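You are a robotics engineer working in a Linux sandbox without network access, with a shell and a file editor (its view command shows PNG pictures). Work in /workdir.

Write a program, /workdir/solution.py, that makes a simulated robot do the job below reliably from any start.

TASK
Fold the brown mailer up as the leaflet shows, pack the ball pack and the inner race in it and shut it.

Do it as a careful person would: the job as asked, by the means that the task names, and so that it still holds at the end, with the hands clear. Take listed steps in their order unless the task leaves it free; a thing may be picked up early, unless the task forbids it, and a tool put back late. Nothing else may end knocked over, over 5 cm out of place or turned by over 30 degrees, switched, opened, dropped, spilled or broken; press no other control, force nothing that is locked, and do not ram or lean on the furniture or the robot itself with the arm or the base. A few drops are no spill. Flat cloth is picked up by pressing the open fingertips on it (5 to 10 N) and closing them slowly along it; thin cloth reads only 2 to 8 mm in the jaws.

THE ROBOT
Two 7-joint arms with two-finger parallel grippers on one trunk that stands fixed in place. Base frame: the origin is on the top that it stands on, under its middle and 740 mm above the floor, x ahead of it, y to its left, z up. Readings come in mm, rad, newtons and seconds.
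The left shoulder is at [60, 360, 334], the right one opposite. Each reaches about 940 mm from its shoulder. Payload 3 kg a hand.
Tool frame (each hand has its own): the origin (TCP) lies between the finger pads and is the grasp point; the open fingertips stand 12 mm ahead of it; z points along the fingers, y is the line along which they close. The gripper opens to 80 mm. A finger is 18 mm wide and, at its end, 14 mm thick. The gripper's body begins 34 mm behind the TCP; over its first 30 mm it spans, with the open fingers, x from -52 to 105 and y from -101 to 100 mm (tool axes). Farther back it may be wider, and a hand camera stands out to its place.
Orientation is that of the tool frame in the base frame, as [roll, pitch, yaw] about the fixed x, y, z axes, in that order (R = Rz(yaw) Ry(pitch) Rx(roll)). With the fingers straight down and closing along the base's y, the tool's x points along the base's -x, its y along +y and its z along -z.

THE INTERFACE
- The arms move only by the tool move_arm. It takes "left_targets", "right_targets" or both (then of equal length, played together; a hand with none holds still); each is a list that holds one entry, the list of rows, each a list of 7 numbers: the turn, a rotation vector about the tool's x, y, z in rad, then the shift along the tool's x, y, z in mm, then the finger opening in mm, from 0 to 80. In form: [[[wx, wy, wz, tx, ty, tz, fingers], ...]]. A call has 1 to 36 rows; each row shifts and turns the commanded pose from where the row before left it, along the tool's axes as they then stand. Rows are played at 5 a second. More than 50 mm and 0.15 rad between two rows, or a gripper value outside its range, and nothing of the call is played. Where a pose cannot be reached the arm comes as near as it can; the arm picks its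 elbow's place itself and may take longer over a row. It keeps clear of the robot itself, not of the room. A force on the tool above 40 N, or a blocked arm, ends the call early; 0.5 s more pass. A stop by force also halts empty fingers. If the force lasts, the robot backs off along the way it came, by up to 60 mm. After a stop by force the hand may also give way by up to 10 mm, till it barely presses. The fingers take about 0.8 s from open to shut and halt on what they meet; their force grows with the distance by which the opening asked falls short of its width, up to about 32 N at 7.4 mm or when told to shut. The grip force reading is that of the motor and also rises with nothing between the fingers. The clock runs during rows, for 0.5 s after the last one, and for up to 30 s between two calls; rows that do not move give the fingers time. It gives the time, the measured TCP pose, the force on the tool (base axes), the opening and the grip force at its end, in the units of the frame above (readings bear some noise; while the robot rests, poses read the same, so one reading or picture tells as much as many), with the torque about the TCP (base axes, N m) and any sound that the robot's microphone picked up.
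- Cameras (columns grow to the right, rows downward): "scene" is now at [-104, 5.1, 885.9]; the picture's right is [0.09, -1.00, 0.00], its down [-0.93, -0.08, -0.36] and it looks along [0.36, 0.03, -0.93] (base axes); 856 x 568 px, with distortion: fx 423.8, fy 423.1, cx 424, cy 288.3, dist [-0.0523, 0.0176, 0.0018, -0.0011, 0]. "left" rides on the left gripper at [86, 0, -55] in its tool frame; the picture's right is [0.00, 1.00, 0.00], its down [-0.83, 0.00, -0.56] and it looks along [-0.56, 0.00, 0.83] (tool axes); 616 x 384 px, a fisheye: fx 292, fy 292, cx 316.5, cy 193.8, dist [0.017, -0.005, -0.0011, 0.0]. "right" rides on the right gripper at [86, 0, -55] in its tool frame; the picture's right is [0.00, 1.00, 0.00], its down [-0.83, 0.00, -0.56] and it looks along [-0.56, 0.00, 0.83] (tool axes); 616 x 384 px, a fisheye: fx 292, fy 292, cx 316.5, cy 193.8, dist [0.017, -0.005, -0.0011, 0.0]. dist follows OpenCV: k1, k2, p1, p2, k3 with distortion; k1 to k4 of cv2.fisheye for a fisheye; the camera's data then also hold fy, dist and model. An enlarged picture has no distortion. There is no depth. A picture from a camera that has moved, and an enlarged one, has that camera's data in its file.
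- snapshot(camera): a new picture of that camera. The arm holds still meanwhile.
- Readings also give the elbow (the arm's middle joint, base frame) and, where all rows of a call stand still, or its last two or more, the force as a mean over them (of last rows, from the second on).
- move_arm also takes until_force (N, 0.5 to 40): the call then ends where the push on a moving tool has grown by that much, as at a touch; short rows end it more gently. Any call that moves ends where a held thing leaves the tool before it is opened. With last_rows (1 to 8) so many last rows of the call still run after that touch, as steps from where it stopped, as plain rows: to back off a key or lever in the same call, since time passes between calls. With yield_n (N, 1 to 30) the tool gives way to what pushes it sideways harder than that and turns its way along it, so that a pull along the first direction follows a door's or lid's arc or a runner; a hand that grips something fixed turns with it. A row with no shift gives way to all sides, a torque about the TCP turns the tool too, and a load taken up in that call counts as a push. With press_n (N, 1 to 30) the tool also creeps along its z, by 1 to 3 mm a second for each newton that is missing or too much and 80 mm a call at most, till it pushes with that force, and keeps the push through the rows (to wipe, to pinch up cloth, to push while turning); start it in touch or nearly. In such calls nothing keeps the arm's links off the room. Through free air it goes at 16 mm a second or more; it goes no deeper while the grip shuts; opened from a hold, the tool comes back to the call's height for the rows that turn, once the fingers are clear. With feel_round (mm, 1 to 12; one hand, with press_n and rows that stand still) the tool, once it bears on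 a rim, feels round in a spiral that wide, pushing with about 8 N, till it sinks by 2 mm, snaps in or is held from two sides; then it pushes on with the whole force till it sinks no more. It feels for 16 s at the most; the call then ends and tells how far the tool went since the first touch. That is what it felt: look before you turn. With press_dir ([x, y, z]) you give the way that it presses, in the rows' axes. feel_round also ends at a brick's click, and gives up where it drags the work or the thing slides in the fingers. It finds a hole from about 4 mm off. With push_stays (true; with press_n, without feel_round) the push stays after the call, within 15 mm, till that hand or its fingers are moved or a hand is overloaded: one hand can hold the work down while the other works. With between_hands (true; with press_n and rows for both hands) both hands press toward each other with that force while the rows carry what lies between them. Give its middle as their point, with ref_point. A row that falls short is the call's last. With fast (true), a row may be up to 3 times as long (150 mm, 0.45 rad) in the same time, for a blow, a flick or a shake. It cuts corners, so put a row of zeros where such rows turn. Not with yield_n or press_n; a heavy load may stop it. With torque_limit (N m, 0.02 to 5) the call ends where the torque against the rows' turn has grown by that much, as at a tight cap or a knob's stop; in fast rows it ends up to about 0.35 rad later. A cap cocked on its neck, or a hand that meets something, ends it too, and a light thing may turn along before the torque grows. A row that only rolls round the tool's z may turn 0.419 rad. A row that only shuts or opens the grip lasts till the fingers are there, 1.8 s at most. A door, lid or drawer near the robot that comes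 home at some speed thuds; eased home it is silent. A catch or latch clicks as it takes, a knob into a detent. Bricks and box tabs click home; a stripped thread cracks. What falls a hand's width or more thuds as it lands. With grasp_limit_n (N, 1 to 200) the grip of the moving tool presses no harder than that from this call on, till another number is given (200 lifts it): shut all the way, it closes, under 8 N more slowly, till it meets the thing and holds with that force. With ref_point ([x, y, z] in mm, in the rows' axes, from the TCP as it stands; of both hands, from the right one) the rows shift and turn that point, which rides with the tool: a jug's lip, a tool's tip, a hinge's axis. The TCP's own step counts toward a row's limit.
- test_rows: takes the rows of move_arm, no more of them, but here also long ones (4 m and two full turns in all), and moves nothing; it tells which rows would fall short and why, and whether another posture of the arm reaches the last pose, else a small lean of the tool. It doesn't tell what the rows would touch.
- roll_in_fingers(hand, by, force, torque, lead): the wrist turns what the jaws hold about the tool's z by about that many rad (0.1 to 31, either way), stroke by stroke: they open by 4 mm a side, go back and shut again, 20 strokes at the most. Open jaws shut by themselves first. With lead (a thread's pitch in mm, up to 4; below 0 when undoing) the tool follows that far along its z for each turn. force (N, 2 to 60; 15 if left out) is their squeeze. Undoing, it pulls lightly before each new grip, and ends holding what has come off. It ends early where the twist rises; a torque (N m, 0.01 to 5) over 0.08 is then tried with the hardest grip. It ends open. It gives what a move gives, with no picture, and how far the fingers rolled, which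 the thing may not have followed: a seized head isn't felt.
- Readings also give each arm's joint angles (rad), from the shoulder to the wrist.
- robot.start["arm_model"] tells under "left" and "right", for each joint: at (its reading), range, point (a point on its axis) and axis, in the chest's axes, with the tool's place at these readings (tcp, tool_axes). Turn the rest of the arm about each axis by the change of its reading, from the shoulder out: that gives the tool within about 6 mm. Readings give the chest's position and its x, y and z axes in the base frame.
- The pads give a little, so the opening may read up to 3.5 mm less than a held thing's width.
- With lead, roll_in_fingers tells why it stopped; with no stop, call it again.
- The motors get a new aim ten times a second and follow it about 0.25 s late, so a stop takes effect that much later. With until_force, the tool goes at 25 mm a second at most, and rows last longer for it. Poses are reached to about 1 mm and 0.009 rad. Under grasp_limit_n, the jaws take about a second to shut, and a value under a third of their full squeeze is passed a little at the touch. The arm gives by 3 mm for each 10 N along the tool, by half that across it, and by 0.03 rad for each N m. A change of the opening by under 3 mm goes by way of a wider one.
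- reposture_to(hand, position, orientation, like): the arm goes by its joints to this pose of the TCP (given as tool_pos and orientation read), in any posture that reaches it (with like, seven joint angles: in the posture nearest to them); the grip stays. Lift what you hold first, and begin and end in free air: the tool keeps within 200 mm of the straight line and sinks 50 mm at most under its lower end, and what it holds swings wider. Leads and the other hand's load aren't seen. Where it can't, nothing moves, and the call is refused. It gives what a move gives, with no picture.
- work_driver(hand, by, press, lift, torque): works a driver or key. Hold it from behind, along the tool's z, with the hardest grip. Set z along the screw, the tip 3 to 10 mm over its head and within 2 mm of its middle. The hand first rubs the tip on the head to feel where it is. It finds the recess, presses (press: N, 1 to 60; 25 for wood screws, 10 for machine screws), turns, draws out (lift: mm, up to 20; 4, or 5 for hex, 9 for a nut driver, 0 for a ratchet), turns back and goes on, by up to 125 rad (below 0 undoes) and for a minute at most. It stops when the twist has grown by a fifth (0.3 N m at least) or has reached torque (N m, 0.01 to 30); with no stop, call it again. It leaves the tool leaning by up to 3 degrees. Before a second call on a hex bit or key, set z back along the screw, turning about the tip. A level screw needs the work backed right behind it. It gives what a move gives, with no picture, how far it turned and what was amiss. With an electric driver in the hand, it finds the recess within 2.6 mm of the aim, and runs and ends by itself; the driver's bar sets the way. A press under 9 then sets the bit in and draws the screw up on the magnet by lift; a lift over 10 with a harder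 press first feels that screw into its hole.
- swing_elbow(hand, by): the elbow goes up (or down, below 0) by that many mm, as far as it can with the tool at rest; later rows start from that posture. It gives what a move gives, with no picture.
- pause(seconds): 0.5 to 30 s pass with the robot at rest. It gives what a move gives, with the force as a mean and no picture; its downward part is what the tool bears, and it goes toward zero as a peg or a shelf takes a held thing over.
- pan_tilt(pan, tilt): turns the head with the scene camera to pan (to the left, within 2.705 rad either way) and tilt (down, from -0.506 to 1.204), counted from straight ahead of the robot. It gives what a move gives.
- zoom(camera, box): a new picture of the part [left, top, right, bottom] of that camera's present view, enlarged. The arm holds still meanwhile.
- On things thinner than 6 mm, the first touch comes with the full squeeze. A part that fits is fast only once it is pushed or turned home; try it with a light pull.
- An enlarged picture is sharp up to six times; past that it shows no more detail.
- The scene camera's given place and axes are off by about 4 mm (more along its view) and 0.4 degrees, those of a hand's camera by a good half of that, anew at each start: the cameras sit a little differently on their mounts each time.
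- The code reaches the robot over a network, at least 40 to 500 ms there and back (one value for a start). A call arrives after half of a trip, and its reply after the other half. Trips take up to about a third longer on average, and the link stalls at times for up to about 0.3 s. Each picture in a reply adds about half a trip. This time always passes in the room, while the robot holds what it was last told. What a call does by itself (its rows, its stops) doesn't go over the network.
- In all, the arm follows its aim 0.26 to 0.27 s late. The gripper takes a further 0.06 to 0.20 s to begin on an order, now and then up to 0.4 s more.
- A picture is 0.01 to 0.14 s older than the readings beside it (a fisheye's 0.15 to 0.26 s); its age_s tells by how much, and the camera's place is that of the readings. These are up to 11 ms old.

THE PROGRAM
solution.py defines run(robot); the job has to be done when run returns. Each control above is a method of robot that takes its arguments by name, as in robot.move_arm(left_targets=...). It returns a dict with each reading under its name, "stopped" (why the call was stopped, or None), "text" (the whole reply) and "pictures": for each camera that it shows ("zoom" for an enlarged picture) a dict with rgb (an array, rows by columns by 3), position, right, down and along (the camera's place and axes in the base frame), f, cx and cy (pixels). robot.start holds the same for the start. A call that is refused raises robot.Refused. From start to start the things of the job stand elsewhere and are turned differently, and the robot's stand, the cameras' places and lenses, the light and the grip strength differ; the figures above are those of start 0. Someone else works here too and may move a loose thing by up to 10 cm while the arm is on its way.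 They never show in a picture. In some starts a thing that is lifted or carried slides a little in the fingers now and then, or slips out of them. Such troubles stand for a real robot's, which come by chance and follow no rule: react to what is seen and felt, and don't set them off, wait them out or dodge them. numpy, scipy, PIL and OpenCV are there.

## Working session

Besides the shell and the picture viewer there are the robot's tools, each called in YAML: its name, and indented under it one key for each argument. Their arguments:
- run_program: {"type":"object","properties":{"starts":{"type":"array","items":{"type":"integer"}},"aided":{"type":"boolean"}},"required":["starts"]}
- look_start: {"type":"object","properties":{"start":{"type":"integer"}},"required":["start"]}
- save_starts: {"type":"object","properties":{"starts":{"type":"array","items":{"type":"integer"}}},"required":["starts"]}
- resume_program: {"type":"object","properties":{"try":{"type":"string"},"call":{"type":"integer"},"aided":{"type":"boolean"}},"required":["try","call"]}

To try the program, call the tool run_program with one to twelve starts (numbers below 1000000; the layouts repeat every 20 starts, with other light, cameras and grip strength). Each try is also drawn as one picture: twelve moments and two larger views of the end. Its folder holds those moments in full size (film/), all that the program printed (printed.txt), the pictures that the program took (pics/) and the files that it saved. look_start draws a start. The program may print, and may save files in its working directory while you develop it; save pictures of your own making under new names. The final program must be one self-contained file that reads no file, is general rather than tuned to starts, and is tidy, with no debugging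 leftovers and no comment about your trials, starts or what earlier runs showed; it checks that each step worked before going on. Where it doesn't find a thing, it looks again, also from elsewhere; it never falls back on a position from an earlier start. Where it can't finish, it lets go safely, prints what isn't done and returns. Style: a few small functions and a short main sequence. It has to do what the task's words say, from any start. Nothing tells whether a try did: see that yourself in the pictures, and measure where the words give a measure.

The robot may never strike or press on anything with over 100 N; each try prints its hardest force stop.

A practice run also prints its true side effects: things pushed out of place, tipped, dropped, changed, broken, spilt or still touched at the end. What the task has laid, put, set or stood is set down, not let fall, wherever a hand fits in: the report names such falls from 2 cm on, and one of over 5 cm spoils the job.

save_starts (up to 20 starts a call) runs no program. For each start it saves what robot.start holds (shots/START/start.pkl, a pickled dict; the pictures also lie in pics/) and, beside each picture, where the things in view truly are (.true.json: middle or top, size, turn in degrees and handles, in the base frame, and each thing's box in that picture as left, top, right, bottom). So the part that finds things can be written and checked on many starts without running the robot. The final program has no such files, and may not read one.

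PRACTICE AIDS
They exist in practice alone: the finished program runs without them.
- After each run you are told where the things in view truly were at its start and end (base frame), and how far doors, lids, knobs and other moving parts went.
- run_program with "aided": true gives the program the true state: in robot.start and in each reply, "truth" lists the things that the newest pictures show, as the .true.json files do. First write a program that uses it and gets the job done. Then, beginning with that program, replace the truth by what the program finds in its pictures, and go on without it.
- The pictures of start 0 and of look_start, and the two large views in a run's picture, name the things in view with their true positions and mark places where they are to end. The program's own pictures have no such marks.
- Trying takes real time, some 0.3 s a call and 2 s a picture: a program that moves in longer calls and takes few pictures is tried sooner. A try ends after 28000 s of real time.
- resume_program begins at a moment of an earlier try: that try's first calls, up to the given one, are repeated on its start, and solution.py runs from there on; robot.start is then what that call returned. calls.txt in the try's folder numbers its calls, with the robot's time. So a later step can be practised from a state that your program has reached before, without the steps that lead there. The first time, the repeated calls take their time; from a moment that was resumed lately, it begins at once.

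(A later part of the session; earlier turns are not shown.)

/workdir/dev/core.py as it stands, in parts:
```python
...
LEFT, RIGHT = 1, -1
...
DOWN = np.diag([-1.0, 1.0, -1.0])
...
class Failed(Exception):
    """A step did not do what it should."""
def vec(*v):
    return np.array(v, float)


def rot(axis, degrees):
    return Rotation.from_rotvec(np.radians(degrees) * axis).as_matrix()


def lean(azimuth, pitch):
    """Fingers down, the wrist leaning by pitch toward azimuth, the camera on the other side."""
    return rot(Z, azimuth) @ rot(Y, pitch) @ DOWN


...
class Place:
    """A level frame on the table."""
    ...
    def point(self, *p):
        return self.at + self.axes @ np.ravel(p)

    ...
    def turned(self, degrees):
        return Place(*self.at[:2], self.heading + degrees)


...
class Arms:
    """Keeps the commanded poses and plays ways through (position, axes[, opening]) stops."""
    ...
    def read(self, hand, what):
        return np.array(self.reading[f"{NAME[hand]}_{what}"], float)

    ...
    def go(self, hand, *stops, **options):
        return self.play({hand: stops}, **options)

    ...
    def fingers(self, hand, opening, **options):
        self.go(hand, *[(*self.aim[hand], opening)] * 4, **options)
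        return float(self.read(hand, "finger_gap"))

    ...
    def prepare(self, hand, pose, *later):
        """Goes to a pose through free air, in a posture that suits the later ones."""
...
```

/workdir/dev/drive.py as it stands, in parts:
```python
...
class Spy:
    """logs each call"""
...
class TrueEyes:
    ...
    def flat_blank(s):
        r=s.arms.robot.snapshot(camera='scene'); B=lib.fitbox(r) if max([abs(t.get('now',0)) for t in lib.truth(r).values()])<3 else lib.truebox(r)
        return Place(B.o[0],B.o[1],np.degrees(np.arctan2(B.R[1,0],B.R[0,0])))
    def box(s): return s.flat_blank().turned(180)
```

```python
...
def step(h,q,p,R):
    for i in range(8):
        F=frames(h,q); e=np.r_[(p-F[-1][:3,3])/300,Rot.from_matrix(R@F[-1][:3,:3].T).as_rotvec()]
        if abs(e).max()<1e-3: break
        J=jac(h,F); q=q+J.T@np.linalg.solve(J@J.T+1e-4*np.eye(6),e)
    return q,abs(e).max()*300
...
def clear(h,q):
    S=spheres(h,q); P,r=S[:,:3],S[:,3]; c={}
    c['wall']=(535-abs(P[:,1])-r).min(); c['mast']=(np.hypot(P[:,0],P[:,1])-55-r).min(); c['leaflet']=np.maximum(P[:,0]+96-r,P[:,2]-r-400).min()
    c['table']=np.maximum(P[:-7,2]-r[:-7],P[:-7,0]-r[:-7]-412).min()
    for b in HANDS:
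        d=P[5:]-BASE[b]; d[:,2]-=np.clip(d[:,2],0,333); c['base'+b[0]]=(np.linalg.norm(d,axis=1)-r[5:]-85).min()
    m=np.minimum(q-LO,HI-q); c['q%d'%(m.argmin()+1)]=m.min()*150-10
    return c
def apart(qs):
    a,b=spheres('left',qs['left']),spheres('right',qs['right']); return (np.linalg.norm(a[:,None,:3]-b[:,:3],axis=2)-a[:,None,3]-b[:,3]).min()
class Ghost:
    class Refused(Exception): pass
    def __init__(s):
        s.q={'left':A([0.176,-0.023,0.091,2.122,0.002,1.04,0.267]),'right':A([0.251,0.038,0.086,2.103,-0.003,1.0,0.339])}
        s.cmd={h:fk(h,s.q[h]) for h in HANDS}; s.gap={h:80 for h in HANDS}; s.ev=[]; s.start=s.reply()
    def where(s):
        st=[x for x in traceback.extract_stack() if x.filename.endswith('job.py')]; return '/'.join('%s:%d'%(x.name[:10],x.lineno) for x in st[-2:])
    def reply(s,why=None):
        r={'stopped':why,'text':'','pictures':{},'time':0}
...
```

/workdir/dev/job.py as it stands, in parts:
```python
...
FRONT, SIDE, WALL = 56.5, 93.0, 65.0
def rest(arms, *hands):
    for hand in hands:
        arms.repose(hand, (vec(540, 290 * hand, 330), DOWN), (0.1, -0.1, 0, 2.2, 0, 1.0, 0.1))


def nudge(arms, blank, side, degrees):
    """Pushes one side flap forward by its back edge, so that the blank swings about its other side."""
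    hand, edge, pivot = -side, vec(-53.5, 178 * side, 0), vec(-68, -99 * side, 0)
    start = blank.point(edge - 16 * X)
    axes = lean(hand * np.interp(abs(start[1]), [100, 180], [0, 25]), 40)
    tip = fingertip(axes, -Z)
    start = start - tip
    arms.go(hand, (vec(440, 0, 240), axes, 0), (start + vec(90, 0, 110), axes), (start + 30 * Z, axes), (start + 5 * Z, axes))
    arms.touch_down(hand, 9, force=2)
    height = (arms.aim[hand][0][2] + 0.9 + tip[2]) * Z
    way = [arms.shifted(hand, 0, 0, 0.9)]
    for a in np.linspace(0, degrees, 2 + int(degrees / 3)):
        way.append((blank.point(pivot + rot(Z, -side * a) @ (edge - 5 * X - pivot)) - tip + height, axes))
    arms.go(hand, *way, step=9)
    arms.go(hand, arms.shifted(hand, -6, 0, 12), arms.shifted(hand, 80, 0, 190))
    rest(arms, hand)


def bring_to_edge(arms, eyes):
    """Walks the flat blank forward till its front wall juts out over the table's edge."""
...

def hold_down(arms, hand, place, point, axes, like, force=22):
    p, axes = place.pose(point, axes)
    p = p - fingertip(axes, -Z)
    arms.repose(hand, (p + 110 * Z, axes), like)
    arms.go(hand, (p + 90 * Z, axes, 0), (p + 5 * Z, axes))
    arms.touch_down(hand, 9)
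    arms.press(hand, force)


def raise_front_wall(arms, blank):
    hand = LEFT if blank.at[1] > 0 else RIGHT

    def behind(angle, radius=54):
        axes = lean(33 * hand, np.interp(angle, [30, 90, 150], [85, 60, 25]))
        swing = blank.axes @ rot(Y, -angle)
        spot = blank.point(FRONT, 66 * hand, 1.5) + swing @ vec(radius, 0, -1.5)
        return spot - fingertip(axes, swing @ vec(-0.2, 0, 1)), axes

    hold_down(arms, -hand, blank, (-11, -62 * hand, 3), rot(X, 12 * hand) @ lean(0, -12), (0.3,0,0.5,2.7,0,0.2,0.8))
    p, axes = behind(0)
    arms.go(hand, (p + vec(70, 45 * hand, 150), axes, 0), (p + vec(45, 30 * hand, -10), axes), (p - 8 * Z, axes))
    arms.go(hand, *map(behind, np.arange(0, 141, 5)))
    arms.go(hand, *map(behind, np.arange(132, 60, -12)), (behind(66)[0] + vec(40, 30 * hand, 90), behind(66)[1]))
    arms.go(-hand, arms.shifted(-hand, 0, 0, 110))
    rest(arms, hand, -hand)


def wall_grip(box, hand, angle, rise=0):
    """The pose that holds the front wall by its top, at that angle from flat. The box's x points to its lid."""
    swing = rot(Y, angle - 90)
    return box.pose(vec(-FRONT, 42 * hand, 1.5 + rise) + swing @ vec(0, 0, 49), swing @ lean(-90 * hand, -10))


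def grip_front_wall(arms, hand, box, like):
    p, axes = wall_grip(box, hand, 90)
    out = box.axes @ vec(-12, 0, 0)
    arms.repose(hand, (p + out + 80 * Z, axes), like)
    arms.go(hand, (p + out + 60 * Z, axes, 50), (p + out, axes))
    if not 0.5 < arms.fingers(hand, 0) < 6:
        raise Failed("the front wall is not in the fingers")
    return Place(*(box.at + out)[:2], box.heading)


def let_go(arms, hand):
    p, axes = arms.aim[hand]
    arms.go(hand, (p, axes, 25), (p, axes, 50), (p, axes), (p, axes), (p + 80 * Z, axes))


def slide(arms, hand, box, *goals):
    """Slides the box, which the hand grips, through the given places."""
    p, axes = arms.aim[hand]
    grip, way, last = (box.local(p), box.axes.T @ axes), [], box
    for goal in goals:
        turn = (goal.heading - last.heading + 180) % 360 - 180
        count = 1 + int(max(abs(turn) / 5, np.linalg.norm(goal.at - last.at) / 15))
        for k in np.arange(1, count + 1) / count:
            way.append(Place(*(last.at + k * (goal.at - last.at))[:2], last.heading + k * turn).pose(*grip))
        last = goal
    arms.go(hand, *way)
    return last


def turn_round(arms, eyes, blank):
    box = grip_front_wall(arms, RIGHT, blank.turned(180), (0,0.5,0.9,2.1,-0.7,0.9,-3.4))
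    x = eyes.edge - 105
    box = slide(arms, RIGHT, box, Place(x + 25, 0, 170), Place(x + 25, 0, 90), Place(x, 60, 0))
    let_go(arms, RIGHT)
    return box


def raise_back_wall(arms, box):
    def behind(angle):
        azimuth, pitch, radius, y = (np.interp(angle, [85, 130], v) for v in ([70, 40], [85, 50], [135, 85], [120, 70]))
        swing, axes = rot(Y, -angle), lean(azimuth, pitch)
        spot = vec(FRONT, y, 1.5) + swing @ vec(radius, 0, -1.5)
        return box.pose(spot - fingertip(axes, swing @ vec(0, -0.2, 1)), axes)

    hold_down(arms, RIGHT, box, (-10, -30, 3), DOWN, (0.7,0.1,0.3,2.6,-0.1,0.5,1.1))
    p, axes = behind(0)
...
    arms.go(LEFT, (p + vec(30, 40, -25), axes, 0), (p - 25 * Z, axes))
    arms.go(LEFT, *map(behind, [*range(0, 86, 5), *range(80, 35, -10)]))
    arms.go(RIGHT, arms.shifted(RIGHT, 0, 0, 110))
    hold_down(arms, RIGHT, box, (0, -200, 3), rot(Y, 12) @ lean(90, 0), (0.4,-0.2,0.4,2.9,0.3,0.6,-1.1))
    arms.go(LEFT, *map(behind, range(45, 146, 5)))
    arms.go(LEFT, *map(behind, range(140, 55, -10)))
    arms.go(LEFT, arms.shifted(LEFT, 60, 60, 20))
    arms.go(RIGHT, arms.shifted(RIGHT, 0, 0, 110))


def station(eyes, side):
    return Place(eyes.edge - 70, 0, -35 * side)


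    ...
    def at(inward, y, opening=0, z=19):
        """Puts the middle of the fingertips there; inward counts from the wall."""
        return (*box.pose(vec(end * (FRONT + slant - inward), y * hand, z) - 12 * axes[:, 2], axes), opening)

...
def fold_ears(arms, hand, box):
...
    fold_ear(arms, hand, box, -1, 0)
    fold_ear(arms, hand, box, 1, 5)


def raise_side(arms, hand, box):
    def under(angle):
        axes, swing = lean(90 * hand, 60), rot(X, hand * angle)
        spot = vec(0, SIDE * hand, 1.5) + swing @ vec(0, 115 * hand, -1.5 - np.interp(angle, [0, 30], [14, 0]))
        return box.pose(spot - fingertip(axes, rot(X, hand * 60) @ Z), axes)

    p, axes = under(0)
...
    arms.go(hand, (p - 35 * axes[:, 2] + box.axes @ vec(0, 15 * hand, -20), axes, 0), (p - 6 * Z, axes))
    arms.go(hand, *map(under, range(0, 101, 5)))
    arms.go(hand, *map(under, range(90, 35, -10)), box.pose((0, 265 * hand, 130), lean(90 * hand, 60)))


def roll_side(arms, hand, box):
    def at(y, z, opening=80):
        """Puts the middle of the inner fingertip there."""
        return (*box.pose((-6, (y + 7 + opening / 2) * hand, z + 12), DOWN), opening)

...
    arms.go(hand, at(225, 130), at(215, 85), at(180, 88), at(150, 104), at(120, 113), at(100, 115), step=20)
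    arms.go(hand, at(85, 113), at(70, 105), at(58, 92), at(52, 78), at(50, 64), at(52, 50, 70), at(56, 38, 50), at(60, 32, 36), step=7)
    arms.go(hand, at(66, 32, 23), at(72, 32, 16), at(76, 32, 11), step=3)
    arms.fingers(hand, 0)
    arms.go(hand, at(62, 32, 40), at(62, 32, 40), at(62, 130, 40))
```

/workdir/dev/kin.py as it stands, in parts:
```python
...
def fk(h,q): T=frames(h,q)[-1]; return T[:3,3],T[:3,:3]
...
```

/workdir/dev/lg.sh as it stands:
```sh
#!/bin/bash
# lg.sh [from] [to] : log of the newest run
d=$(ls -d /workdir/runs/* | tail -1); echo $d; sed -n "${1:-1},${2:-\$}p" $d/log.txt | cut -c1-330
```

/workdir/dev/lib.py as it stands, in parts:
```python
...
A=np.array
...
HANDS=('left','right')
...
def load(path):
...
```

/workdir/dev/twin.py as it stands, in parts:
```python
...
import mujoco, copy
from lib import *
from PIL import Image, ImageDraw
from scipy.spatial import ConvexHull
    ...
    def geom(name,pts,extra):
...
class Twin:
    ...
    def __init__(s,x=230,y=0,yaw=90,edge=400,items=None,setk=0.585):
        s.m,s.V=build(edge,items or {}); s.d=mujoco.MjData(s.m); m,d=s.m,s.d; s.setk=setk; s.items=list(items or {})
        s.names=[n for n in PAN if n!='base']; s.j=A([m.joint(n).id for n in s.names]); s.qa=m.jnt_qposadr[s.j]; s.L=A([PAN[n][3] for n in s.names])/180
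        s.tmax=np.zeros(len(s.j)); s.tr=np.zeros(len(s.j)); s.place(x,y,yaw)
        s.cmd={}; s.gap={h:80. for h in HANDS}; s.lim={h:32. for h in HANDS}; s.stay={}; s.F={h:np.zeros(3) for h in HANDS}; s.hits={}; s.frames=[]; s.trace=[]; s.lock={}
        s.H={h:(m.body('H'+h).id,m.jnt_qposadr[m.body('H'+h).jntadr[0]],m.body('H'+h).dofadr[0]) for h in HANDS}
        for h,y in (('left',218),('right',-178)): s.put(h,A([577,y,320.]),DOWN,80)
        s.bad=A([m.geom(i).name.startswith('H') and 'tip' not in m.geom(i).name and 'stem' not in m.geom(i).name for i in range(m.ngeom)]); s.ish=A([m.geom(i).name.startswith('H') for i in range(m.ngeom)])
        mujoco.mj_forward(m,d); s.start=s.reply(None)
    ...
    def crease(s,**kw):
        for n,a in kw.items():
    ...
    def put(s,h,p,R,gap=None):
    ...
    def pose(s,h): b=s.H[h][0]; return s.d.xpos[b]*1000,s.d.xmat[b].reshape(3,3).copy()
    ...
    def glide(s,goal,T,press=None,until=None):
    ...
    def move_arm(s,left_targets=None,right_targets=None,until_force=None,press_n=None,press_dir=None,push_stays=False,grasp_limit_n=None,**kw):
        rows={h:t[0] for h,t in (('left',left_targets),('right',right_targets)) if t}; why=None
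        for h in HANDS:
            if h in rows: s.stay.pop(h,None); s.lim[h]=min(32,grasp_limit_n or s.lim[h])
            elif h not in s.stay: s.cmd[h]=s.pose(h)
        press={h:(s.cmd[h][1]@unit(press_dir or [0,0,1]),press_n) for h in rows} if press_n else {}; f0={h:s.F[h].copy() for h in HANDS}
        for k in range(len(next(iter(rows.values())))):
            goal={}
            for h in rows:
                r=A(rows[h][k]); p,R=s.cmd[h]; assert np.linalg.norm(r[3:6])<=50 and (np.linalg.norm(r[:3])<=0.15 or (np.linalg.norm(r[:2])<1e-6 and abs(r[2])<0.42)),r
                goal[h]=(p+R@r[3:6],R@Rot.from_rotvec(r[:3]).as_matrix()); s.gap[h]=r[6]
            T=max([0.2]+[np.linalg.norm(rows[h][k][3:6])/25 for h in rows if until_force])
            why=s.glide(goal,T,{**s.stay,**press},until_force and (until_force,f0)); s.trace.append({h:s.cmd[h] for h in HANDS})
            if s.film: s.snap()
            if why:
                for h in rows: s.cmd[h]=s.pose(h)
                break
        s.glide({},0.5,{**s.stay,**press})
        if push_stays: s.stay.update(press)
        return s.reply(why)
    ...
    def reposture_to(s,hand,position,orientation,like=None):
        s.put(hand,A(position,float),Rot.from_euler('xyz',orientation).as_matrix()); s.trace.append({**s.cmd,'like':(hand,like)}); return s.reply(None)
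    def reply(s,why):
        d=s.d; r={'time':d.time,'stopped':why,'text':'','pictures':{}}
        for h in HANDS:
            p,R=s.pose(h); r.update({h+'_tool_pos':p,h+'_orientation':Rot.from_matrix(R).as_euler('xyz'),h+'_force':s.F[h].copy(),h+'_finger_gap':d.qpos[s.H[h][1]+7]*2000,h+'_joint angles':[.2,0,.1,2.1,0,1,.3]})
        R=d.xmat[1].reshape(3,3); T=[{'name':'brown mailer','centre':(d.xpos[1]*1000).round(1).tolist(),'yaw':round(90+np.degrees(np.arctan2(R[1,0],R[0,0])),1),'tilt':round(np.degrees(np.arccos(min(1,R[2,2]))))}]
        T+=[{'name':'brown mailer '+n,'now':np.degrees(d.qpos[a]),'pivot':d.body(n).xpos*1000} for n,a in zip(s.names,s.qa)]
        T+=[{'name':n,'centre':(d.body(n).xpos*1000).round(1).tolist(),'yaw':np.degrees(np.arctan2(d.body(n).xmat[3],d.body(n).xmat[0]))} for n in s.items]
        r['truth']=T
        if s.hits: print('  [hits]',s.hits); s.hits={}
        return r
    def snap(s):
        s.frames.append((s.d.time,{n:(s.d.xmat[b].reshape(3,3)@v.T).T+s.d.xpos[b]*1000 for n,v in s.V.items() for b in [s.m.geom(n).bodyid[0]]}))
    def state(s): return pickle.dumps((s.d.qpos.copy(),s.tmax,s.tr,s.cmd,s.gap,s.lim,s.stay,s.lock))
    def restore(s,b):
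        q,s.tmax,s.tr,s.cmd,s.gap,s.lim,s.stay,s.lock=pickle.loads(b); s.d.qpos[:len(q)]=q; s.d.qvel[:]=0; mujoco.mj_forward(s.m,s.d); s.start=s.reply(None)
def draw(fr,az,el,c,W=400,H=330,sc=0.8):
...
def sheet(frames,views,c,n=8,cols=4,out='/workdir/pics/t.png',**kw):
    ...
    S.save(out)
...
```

View /workdir/runs/024_start0/film/08_39s.png

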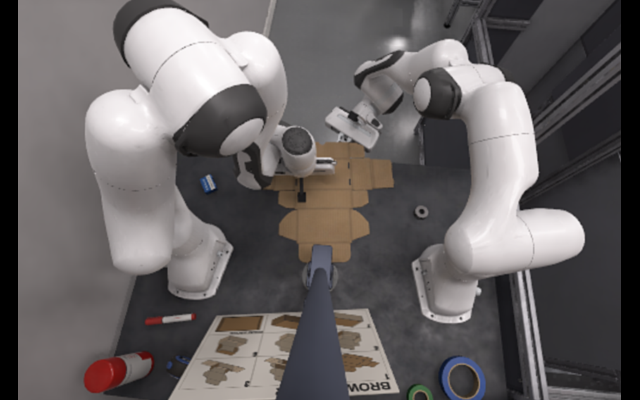

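```bash
cd /workdir/dev; python3 - <<'EOF'
import re
s=open('job.py').read()
s=s.replace("arms.repose(hand, (vec(540, 290 * hand, 330), DOWN), (0.1, -0.1, 0, 2.2, 0, 1.0, 0.1))","arms.prepare(hand, (vec(540, 290 * hand, 330), DOWN))")
s=s.replace("axes, like, force=22","axes, force=22").replace("arms.repose(hand, (p + 110 * Z, axes), like)","arms.prepare(hand, (p + 110 * Z, axes), (p, axes))")
s=s.replace("(-11, -62 * hand, 3), rot(X, 12 * hand) @ lean(0, -12), (0.3,0,0.5,2.7,0,0.2,0.8))","(-24, -58 * hand, 3), rot(X, -5 * hand) @ lean(0, -6), force=26)")
s=s.replace("def grip_front_wall(arms, hand, box, like):","def grip_front_wall(arms, hand, box, *goals):\n    \"\"\"Grips the standing front wall and slides the box by it through the given places.\"\"\"")
a=s.index("    p, axes = wall_grip(box, hand, 90)"); b=s.index("def let_go")
s=s[:a]+'''    way = [Place(*box.point(-12, 0, 0)[:2], box.heading)]
    for goal in goals:
        last, turn = way[-1], (goal.heading - way[-1].heading + 180) % 360 - 180
        count = 1 + int(max(abs(turn) / 6, np.linalg.norm(goal.at - last.at) / 18))
        way += [Place(*(last.at + k * (goal.at - last.at))[:2], last.heading + k * turn) for k in np.arange(1, count + 1) / count]
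    way = [wall_grip(place, hand) for place in way]
    p, axes = way[0]
    arms.prepare(hand, (p + 80 * Z, axes), *way)
    arms.go(hand, (p + 60 * Z, axes, 50), (p, axes))
    if not 0.5 < arms.fingers(hand, 0) < 6:
        raise Failed("the front wall is not in the fingers")
    arms.go(hand, *way)


'''+s[b:]
a=s.index("def wall_grip"); b=s.index("def grip_front_wall")
s=s[:a]+'''def wall_grip(box, hand):
    """The pose that holds the upright front wall by its top. The box's x points to its lid."""
    return box.pose((-FRONT, 42 * hand, 50), lean(-90 * hand, -10))


'''+s[b:]
a=s.index("def slide"); b=s.index("def raise_back_wall")
s=s[:a]+'''def turn_round(arms, eyes, blank):
    x = eyes.edge - 105
    grip_front_wall(arms, RIGHT, blank.turned(180), Place(x + 25, 0, 170), Place(x + 25, 0, 90), Place(x, 60, 0))
    let_go(arms, RIGHT)


'''+s[b:]
s=s.replace("DOWN, (0.7,0.1,0.3,2.6,-0.1,0.5,1.1))","DOWN)").replace(", (0.4,-0.2,0.4,2.9,0.3,0.6,-1.1))",")")
s=s.replace("arms.repose(LEFT, (p + vec(50, 50, 140), axes), (0.2,0.5,-0.1,2.2,1.0,1.5,0.4))","arms.prepare(LEFT, (p + vec(50, 30, 140), axes), *map(behind, range(0, 146, 20)))")
s=s.replace("arms.repose(hand, box.pose((0, 215 * hand, 130), lean(90 * hand, 55)), (0.2,0.5,-0.1,2.2,1.0,1.5,0.4))","arms.prepare(hand, *[box.pose(p, lean(90 * hand, 55)) for p in ((0, 215 * hand, 130), (-55, 85 * hand, 26), (55, 85 * hand, 26))])")
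s=s.replace("arms.repose(hand, box.pose((0, 265 * hand, 110), lean(90 * hand, 60)), (0.2,0.5,-0.1,2.2,1.0,1.5,0.4))","arms.prepare(hand, box.pose((0, 265 * hand, 110), axes), *map(under, (0, 50, 100)))")
s=s.replace("arms.repose(hand, at(225, 150)[:2], (0,0,0.3,2.6,0,0.6,-0.3))","arms.prepare(hand, at(225, 150), at(50, 80), at(76, 32, 11))")
s=s.replace("    arms.go(hand, (p + vec(70, 45 * hand, 150), axes, 0), (p + vec(45, 30 * hand, -10), axes), (p - 8 * Z, axes))","    arms.prepare(hand, (p + vec(60, 40 * hand, 130), axes), *map(behind, range(0, 141, 35)))\n    arms.go(hand, (p + vec(45, 30 * hand, -10), axes, 0), (p - 8 * Z, axes))")
s=s.replace("    arms.go(hand, (vec(440, 0, 240), axes, 0), (start + vec(90, 0, 110), axes), (start + 30 * Z, axes), (start + 5 * Z, axes))","    arms.prepare(hand, (start + vec(170, 0, 130), axes), (start, axes), (start + 200 * X, axes))\n    arms.go(hand, (start + 30 * Z, axes, 0), (start + 5 * Z, axes))")
open('job.py','w').write(s)

s=open('ghost.py').read()
a=s.index("class Ghost")
s=s[:a]+'''START=pickle.load(open('/workdir/shots/0/start.pkl','rb'))
def where():
    st=[x for x in traceback.extract_stack() if x.filename.endswith('job.py')]; return '/'.join('%s:%d'%(x.name[:10],x.lineno) for x in st[-2:])
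class Track:
    lim=15
    def __init__(s): s.q={h:A(START[h+'_joint angles']) for h in HANDS}; s.bad={}
    def note(s,h,err=0):
        c=clear(h,s.q[h]); c['arms']=apart(s.q); c['err']=100-err*50
        for k,v in c.items():
            if v<s.lim: s.bad[h[0]+' '+k]=min(s.bad.get(h[0]+' '+k,99),round(v))
    def row(s,h,p,R): s.q[h],err=step(h,s.q[h],p,R); s.note(h,err)
    def joint_way(s,h,p,R,like):
        q0=s.q[h]; q1,err=step(h,A(like),p,R); P0=fk(h,q0)[0]; out=[]; dev=0
        for t in np.linspace(0,1,15)[1:]:
            s.q[h]=q0+(q1-q0)*t; s.note(h,err); out.append(fk(h,s.q[h])); dev=max(dev,np.linalg.norm(out[-1][0]-P0-(p-P0)*t))
        if dev>70: s.bad['astray']=round(dev)
        return out
    def fill(s,r):
        if s.bad: print('  [arm]',where(),s.bad,{h[0]:s.q[h].round(1).tolist() for h in HANDS if any(k[0]==h[0] for k in s.bad)}); s.bad={}
        r.update({h+'_joint angles':s.q[h] for h in HANDS}); r['arm_model']=START['arm_model']; r['chest position']=START['chest position']; return r
class Ghost:
    class Refused(Exception): pass
    def __init__(s):
        s.T=Track(); s.cmd={h:fk(h,s.T.q[h]) for h in HANDS}; s.gap={h:80 for h in HANDS}; s.start=s.reply()
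    def reply(s,why=None):
        r={'stopped':why,'text':'','pictures':{},'time':0}
        for h in HANDS: r.update({h+'_tool_pos':s.cmd[h][0],h+'_orientation':Rot.from_matrix(s.cmd[h][1]).as_euler('xyz'),h+'_force':np.zeros(3),h+'_finger_gap':max(s.gap[h],3)})
        return s.T.fill(r)
    def move_arm(s,left_targets=None,right_targets=None,until_force=None,**kw):
        rows={h:t[0] for h,t in (('left',left_targets),('right',right_targets)) if t}; n=len(next(iter(rows.values())))
        for k in range(n//2 if until_force else n):
            for h in rows:
                r=A(rows[h][k]); p,R=s.cmd[h]; s.cmd[h]=(p+R@r[3:6],R@Rot.from_rotvec(r[:3]).as_matrix()); s.gap[h]=r[6]; s.T.row(h,*s.cmd[h])
        return s.reply('as much as was asked' if until_force else None)
    def reposture_to(s,hand,position,orientation,like=None):
        s.cmd[hand]=(A(position),Rot.from_euler('xyz',orientation).as_matrix()); s.T.joint_way(hand,*s.cmd[hand],like); return s.reply()
    def snapshot(s,camera): return s.reply()
    def pause(s,seconds): return s.reply()
'''
open('ghost.py','w').write(s)
s=open('twin.py').read()
s=s.replace("from lib import *","from lib import *\nfrom ghost import Track,fk,where")
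s=s.replace("for h,y in (('left',218),('right',-178)): s.put(h,A([577,y,320.]),DOWN,80)","s.T=Track()\n        for h in HANDS: s.put(h,*fk(h,s.T.q[h]),80)")
s=s.replace("s.trace.append({h:s.cmd[h] for h in HANDS})","[s.T.row(h,*s.cmd[h]) for h in rows]")
s=s.replace("        s.put(hand,A(position,float),Rot.from_euler('xyz',orientation).as_matrix()); s.trace.append({**s.cmd,'like':(hand,like)}); return s.reply(None)","        s.stay.pop(hand,None)\n        for pose in s.T.joint_way(hand,A(position,float),Rot.from_euler('xyz',orientation).as_matrix(),like):\n            s.put(hand,*pose); s.glide({},0.02,s.stay)\n            for c in s.d.contact:\n                if any(s.m.geom(g).name.startswith('H'+hand) for g in c.geom): s.hits.setdefault(('transit',*[s.m.geom(g).name for g in c.geom]),0)\n        return s.reply(None)")
s=s.replace("print('  [hits]',s.hits); s.hits={}\n        return r","print('  [hits]',where(),s.hits); s.hits={}\n        return s.T.fill(r)")
s=s.replace("s.lim,s.stay,s.lock))","s.lim,s.stay,s.lock,s.T.q))").replace("s.lim,s.stay,s.lock=pickle","s.lim,s.stay,s.lock,s.T.q=pickle")
open('twin.py','w').write(s)
EOF
cat > g1.py <<'EOF'
from drive import *
from ghost import Ghost
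G=Ghost(); arms=Arms(G)
class E: edge=400
rest(arms,LEFT,RIGHT); nudge(arms,Place(188,30,-28),RIGHT,40); nudge(arms,Place(219,48,11),LEFT,30); b=Place(338,10,0)
raise_front_wall(arms,b); turn_round(arms,E,b); box=Place(307,60,0); raise_back_wall(arms,box)
grip_front_wall(arms,RIGHT,box,station(E,LEFT)); box=station(E,LEFT); fold_ears(arms,LEFT,box); raise_side(arms,LEFT,box); roll_side(arms,LEFT,box); let_go(arms,RIGHT)
EOF
time python3 g1.py
```

```text
  [arm] nudge:18 {'astray': 97} {}
  [arm] nudge:19 {'l mast': 3} {'l': [0.4, 0.8, 0.9, 2.4, 0.0, 0.4, 1.1]}
  [arm] nudge:20 {'l mast': 3} {'l': [0.4, 0.9, 0.9, 2.4, 0.0, 0.4, 1.1]}
  [arm] nudge:25 {'l mast': 3} {'l': [0.3, 0.9, 0.8, 2.0, -0.0, 0.8, 1.0]}
  [arm] nudge:18 {'astray': 112} {}
  [arm] turn_round:99/grip_front:85 {'astray': 75} {}
  [arm] raise_back:119 {'l wall': 13} {'l': [-0.2, 0.6, -0.0, 2.1, 1.1, 1.7, 0.4]}
  [arm] grip_front:85 {'astray': 76} {}
  [arm] roll_side:168 {'l arms': 6} {'l': [0.6, 0.3, 0.1, 2.6, -0.1, 0.2, 0.2]}
  [arm] roll_side:169 {'l arms': 6} {'l': [0.6, 0.3, 0.1, 2.6, -0.1, 0.2, 0.2]}
  [arm] roll_side:170 {'l arms': 10} {'l': [0.6, 0.3, 0.1, 2.6, -0.1, 0.2, 0.2]}
  [arm] roll_side:171 {'l arms': 10} {'l': [0.6, 0.0, 0.2, 2.6, -0.0, 0.5, 0.1]}
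  [arm] let_go:94 {'r arms': 9} {'r': [-0.3, -0.1, 1.5, 2.8, 0.3, 0.2, -0.1]}
real	0m8.904s
user	0m8.431s
sys	0m0.421s
```

```bash
cd /workdir/dev; cat > t2.py <<'EOF'
from drive import *
import twin,time
if os.path.exists('log.txt'): os.remove('log.txt')
T=twin.Twin(330,0,270-20,400); T.crease(front_wall=137,back_wall=141); T.film=True
arms=Arms(Spy(T)); eyes=TrueEyes(arms)
try:
    rest(arms,LEFT,RIGHT)
    box=station(eyes,LEFT); grip_front_wall(arms,RIGHT,eyes.box(),box); T.frames=[]
    fold_ears(arms,LEFT,box); twin.sheet(T.frames,[(110,55)],[360,50,40],n=12,sc=1.1,out='/workdir/pics/t0.png')
    raise_side(arms,LEFT,box); T.frames=[]; roll_side(arms,LEFT,box)
except Failed as e: print('FAILED',e)
open('/tmp/s2.pkl','wb').write(T.state())
twin.sheet(T.frames,[(145,8)],[360,50,80],n=12,sc=1.1)
EOF
(python3 t2.py > /tmp/t2.out 2>&1 &) ; cat > ../solution.py <<'EOF'
import sys; sys.path.insert(0,'/workdir/dev')
from drive import *
def run(robot):
    arms=Arms(Spy(robot)); eyes=TrueEyes(arms,400)
    try:
        rest(arms,LEFT,RIGHT)
        b=bring_to_edge(arms,eyes)
        raise_front_wall(arms,b); turn_round(arms,eyes,eyes.flat_blank())
        raise_back_wall(arms,eyes.box())
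        eyes.box()
    except Failed as e: print('FAILED',e)
EOF
```

```text
(no output)
```

run_program:
  starts: [0]
  aided: true

```text
start 0: the program ran to its end; ended at 123 s after 45 calls; force stops 0; side effects: none; picture: runs/025_start0/film.png
truly, at the start (base frame, mm): brown mailer middle [230.0, -18.0, 2.0], turned 71.0 degrees; ball pack middle [259.0, 381.0, 10.0], turned 33.0 degrees; brown mailer inside top [226.0, -16.0, 3.0], turned 71.0 degrees; inner race middle [225.0, -296.0, 10.0], turned 119.0 degrees; brown mailer front wall middle [314.0, -46.0, 2.0], turned to 0.0 degrees (shut 90.0, open 0.0); brown mailer right front ear middle [350.0, 63.0, 2.0], turned to -0.0 degrees (shut 90.0, open 0.0); brown mailer left front ear middle [276.0, -155.0, 2.0], turned to -0.0 degrees (shut 90.0, open 0.0); brown mailer right inner wall middle [293.0, 169.0, 2.0], turned to 0.0 degrees (shut 90.0, open 0.0); brown mailer right wall top middle [282.0, 136.0, 2.0], turned to 0.0 degrees (shut 90.0, open 0.0)
truly, at the end (base frame, mm): brown mailer middle [293.0, 58.0, 2.0], turned -88.0 degrees; ball pack middle [259.0, 381.0, 10.0], turned 33.0 degrees; brown mailer inside top [297.0, 58.0, 3.0], turned -88.0 degrees; inner race middle [225.0, -296.0, 10.0], turned 119.0 degrees; brown mailer right inner wall middle [299.0, -139.0, 2.0], turned to 0.4 degrees (shut 90.0, open 0.0); brown mailer right wall top middle [298.0, -104.0, 2.0], turned to -0.3 degrees (shut 90.0, open 0.0); brown mailer left lid wing middle [394.0, 167.0, 112.0], turned to 1.4 degrees (shut 90.0, open 0.0); brown mailer right front ear middle [229.0, -59.0, 31.0], turned to -1.0 degrees (shut 90.0, open 0.0); brown mailer right outer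 wall middle [297.0, -68.0, 2.0], turned to -0.0 degrees (shut 90.0, open 0.0); brown mailer right back ear middle [366.0, -55.0, 30.0], turned to -0.8 degrees (shut 90.0, open 0.0); brown mailer right lid wing middle [400.0, -45.0, 112.0], turned to 0.3 degrees (shut 90.0, open 0.0); brown mailer left back ear middle [359.0, 175.0, 30.0], turned to -0.8 degrees (shut 90.0, open 0.0); brown mailer tuck flap middle [429.0, 62.0, 189.0], turned to -0.0 degrees (shut 90.0, open 0.0); brown mailer lid middle [397.0, 61.0, 112.0], turned to 1.1 degrees (shut 90.0, open 0.0); brown mailer front wall middle [226.0, 56.0, 32.0], turned to 69.7 degrees (shut 90.0, open 0.0); brown mailer back wall middle [363.0, 60.0, 31.0], turned to 66.2 degrees (shut 90.0, open 0.0)
truly, parts that move: brown mailer front wall turns from 90 (shut) to 0 (open) degrees: 0 at the start, 0 to 137 on the way, 69.7 at the end; brown mailer right front ear turns from 90 (shut) to 0 (open) degrees: -0 at the start, -4 to -0 on the way, -1 at the end; brown mailer left front ear turns from 90 (shut) to 0 (open) degrees: -0 at the start, -4 to -0 on the way, -1 at the end; brown mailer right inner wall turns from 90 (shut) to 0 (open) degrees: 0 at the start, 0 to 0.5 on the way, 0.4 at the end; brown mailer right wall top turns from 90 (shut) to 0 (open) degrees: 0 at the start, -0.4 to 0 on the way, -0.3 at the end; brown mailer left outer wall turns from 90 (shut) to 0 (open) degrees: -0 at the start, -0.1 to 0.1 on the way, 0.1 at the end; brown mailer left wall top turns from 90 (shut) to 0 (open) degrees: 0 at the start, -0.2 to 0 on the way, -0.2 at the end; brown mailer left inner wall turns from 90 (shut) to 0 (open) degrees: 0 at the start, 0 to 0.3 on the way, 0.2 at the end
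```

```bash
cd /workdir; dev/lg.sh 3; cat /tmp/t2.out; sed 's/ q\[[^]]*\]//g' dev/log.txt | cut -c1-200
```

```text
/workdir/runs/025_start0
3 0 snap bring_to_edg:33   |  @230,-18,2 y71 t0
4 7 repo nudge:18 l p[278,-164,144] F[0,2,-1] g80.0 q[0.1,0.7,1.0,2.1,0.1,0.8,1.3]  |  @230,-18,2 y71 t0
5 9 move nudge:19 l p[109,-163,20] F[0,1,0] g0.2 q[0.4,0.9,0.9,2.3,0.1,0.3,1.3]  |  @230,-18,2 y71 t0
6 12 move nudge:20 l p[109,-164,15] F[-1,0,0] g0.2 q[0.4,0.9,0.9,2.3,0.1,0.3,1.3] ose now lies on the row's line, as far along as the tool got |  @230,-18,2 y71 t0
7 19 move nudge:25 l p[306,-158,18] F[-3,-1,7] g0.2 q[0.2,1.0,0.8,1.9,0.0,0.7,1.2]  |  @335,22,2 y98 t0
8 21 move nudge:26 l p[387,-158,206] F[-1,0,0] g0.2 q[0.1,0.7,0.9,1.8,0.1,1.1,1.2]  |  @334,22,2 y98 t0
9 24 repo rest:8 l p[540,290,330] F[0,0,0] g0.2 q[-0.1,-0.2,0.2,2.3,0.0,1.0,0.1]  |  @334,22,2 y98 t0
10 0 snap bring_to_edg:33   |  @334,22,2 y98 t0
11 28 repo hold_down:46 r p[322,-43,125] F[0,0,-1] g80.0 q[0.5,0.0,0.4,2.7,-0.4,0.4,1.1]  |  @334,22,2 y98 t0
12 30 move hold_down:47 r p[322,-43,20] F[0,0,0] g0.0 q[0.6,0.4,0.2,2.6,-0.9,0.2,1.5]  |  @334,22,2 y98 t0
13 32 move hold_down:48 r p[322,-43,17] F[1,0,2] g0.0 q[0.6,0.4,0.2,2.6,-0.9,0.2,1.5] ose now lies on the row's line, as far along as the tool got |  @334,22,2 y98 t0
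14 34 move hold_down:49 r p[322,-43,16] F[-3,-6,26] g0.0 q[0.6,0.4,0.2,2.6,-0.9,0.2,1.5]  |  @334,22,2 y98 t0
15 37 repo raise_front_:63 l p[509,144,123] F[1,0,0] g0.2 q[0.1,0.9,-0.0,1.6,0.8,2.0,0.4]  |  @335,22,2 y98 t0
16 39 move raise_front_:64 l p[449,104,-14] F[1,0,-1] g0.2 q[0.2,1.1,0.0,1.6,0.8,1.8,0.3]  |  @335,22,2 y98 t0
17 46 move raise_front_:65 l p[352,82,52] F[5,2,2] g0.2 q[0.6,0.3,0.0,2.5,0.8,0.7,0.5]  | F137 rfe-4 lfe-4 @333,23,2 y99 t0
18 48 move raise_front_:66 l p[463,126,137] F[-1,0,0] g0.2 q[0.3,0.6,-0.1,1.9,0.8,1.7,0.4]  | F70 @333,23,2 y99 t0
19 50 move raise_front_:67 r p[322,-42,118] F[0,0,0] g0.0 q[0.4,0.1,0.4,2.7,-0.4,0.4,1.1]  | F70 @332,23,2 y99 t0
20 52 repo rest:8 l p[540,291,330] F[0,0,0] g0.2 q[0.2,-0.2,-0.1,2.3,-0.0,1.0,0.2]  | F70 @332,23,2 y99 t0
21 55 repo rest:8 r p[540,-290,330] F[-1,0,0] g0.0 q[0.1,-0.2,0.0,2.3,0.0,1.0,0.1]  | F70 @332,23,2 y99 t0
22 0 snap    | F70 @332,23,2 y99 t0
23 62 repo grip_front_w:85 r p[393,76,130] F[0,0,0] g0.0 q[-0.1,0.8,1.1,2.1,-0.9,1.1,-3.3]  | F70 @332,23,2 y99 t0
24 63 move grip_front_w:86 r p[393,75,49] F[0,0,0] g50.4 q[0.0,0.9,1.0,2.0,-1.1,1.0,-3.2]  | F70 @332,23,2 y99 t0
25 65 move grip_front_w:87 r p[393,76,51] F[-1,0,4] g2.7 q[0.0,0.9,1.0,2.0,-1.1,1.0,-3.2]  | F90 @344,25,2 y99 t0
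26 73 move grip_front_w:89 r p[239,17,51] F[1,-3,8] g2.7 q[0.8,0.3,0.2,2.7,-0.3,-0.0,-0.3]  | F89 @297,59,2 y270 t0
27 76 move let_go:94 r p[239,18,129] F[0,0,0] g49.7 q[0.4,0.0,0.8,2.8,0.3,0.2,-0.7]  | F70 @299,59,2 y270 t0
28 0 snap    | F70 @299,59,2 y270 t0
29 81 repo hold_down:46 r p[288,29,125] F[0,1,0] g49.7 q[0.1,0.2,0.9,2.6,-0.3,0.5,1.2]  | F70 @299,59,2 y270 t0
30 82 move hold_down:47 r p[290,28,19] F[1,1,-1] g0.1 q[0.4,0.5,0.5,2.5,-0.8,0.3,1.6]  | F70 @299,59,2 y270 t0
31 85 move hold_down:48 r p[290,29,15] F[0,0,0] g0.1 q[0.5,0.5,0.4,2.4,-0.8,0.3,1.6] ose now lies on the row's line, as far along as the tool got | F70 @299,59,2 y270 t0
32 87 move hold_down:49 r p[290,29,15] F[-3,-6,24] g0.1 q[0.5,0.5,0.4,2.4,-0.8,0.3,1.6]  | F70 @299,59,2 y270 t0
33 90 repo raise_back_w:112 l p[540,222,133] F[-1,0,1] g0.2 q[-0.2,0.7,0.0,2.0,1.1,1.7,0.4]  | F70 @299,59,2 y270 t0
34 92 move raise_back_w:113 l p[490,192,-33] F[0,0,-1] g0.2 q[-0.1,1.0,0.1,1.9,1.1,1.5,0.2]  | F70 @299,59,2 y270 t0
35 98 move raise_back_w:114 l p[475,186,79] F[-1,0,-1] g0.2 q[-0.1,0.7,0.1,2.1,1.1,1.6,0.3]  | lw3 F70 B38 @299,59,2 y270 t0
36 99 move raise_back_w:115 r p[290,29,118] F[0,0,0] g0.1 q[0.2,0.2,0.8,2.6,-0.3,0.5,1.3]  | lw2 F70 B38 @298,59,2 y270 t0
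37 104 repo hold_down:46 r p[290,-141,126] F[-1,1,0] g0.1 q[0.7,-0.2,0.0,2.9,0.3,0.6,-1.1]  | B38 @297,58,2 y271 t0
38 105 move hold_down:47 r p[291,-141,22] F[0,0,0] g0.1 q[0.7,0.3,0.1,2.8,0.5,0.3,-1.3]  | B38 @297,58,2 y271 t0
39 108 move hold_down:48 r p[291,-141,18] F[0,0,1] g0.1 q[0.7,0.3,0.1,2.8,0.5,0.2,-1.3] ose now lies on the row's line, as far along as the tool got | B37 @297,58,2 y271 t0
40 110 move hold_down:49 r p[291,-141,16] F[-3,-4,22] g0.1 q[0.7,0.3,0.1,2.8,0.5,0.2,-1.3]  | B37 @297,58,2 y271 t0
41 115 move raise_back_w:117 l p[299,123,66] F[4,0,6] g0.2 q[0.2,0.3,0.2,2.6,1.0,0.9,0.3]  | lbe-4 L8 B139 F70 @293,59,2 y272 t0
42 118 move raise_back_w:118 l p[440,186,110] F[0,0,1] g0.2 q[-0.1,0.6,0.1,2.3,1.1,1.6,0.3]  | B66 @293,59,2 y272 t0
43 120 move raise_back_w:119 l p[501,246,131] F[1,0,0] g0.2 q[-0.2,0.6,0.0,2.1,1.0,1.7,0.4]  | F70 B66 @293,59,2 y272 t0
44 122 move raise_back_w:120 r p[293,-141,118] F[0,0,1] g0.1 q[0.7,-0.1,0.0,2.9,0.3,0.6,-1.1]  | F70 B66 @293,58,2 y272 t0
45 0 snap    | F70 B66 @293,58,2 y272 t0
  [hits] grip_front:85 {('transit', 'front wall/0', 'Hright tip-1'): 0}
  [arm] grip_front:85 {'astray': 74} {}
FAILED the front wall is not in the fingers
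1 0 repo rest:8 l p[540,290,330] F[0,0,0] g80.0  | F74 B73 @330,0,2 y250 t0
2 1 repo rest:8 r p[540,-290,330] F[0,0,0] g80.0  | F74 B73 @330,0,2 y250 t0
3 1 snap    | F74 B73 @330,0,2 y250 t0
4 1 repo grip_front_w:85 r p[251,-16,130] F[0,0,0] g80.0  | F76 B49 @364,-8,56 y241 t63
5 2 move grip_front_w:86 r p[251,-16,50] F[0,0,0] g50.0  | F73 B62 @790,-128,-5342 y44 t93
6 3 move grip_front_w:87 r p[251,-16,50] F[0,0,0] g0.0  | F73 B61 @1307,-108,-27010 y148 t159
```

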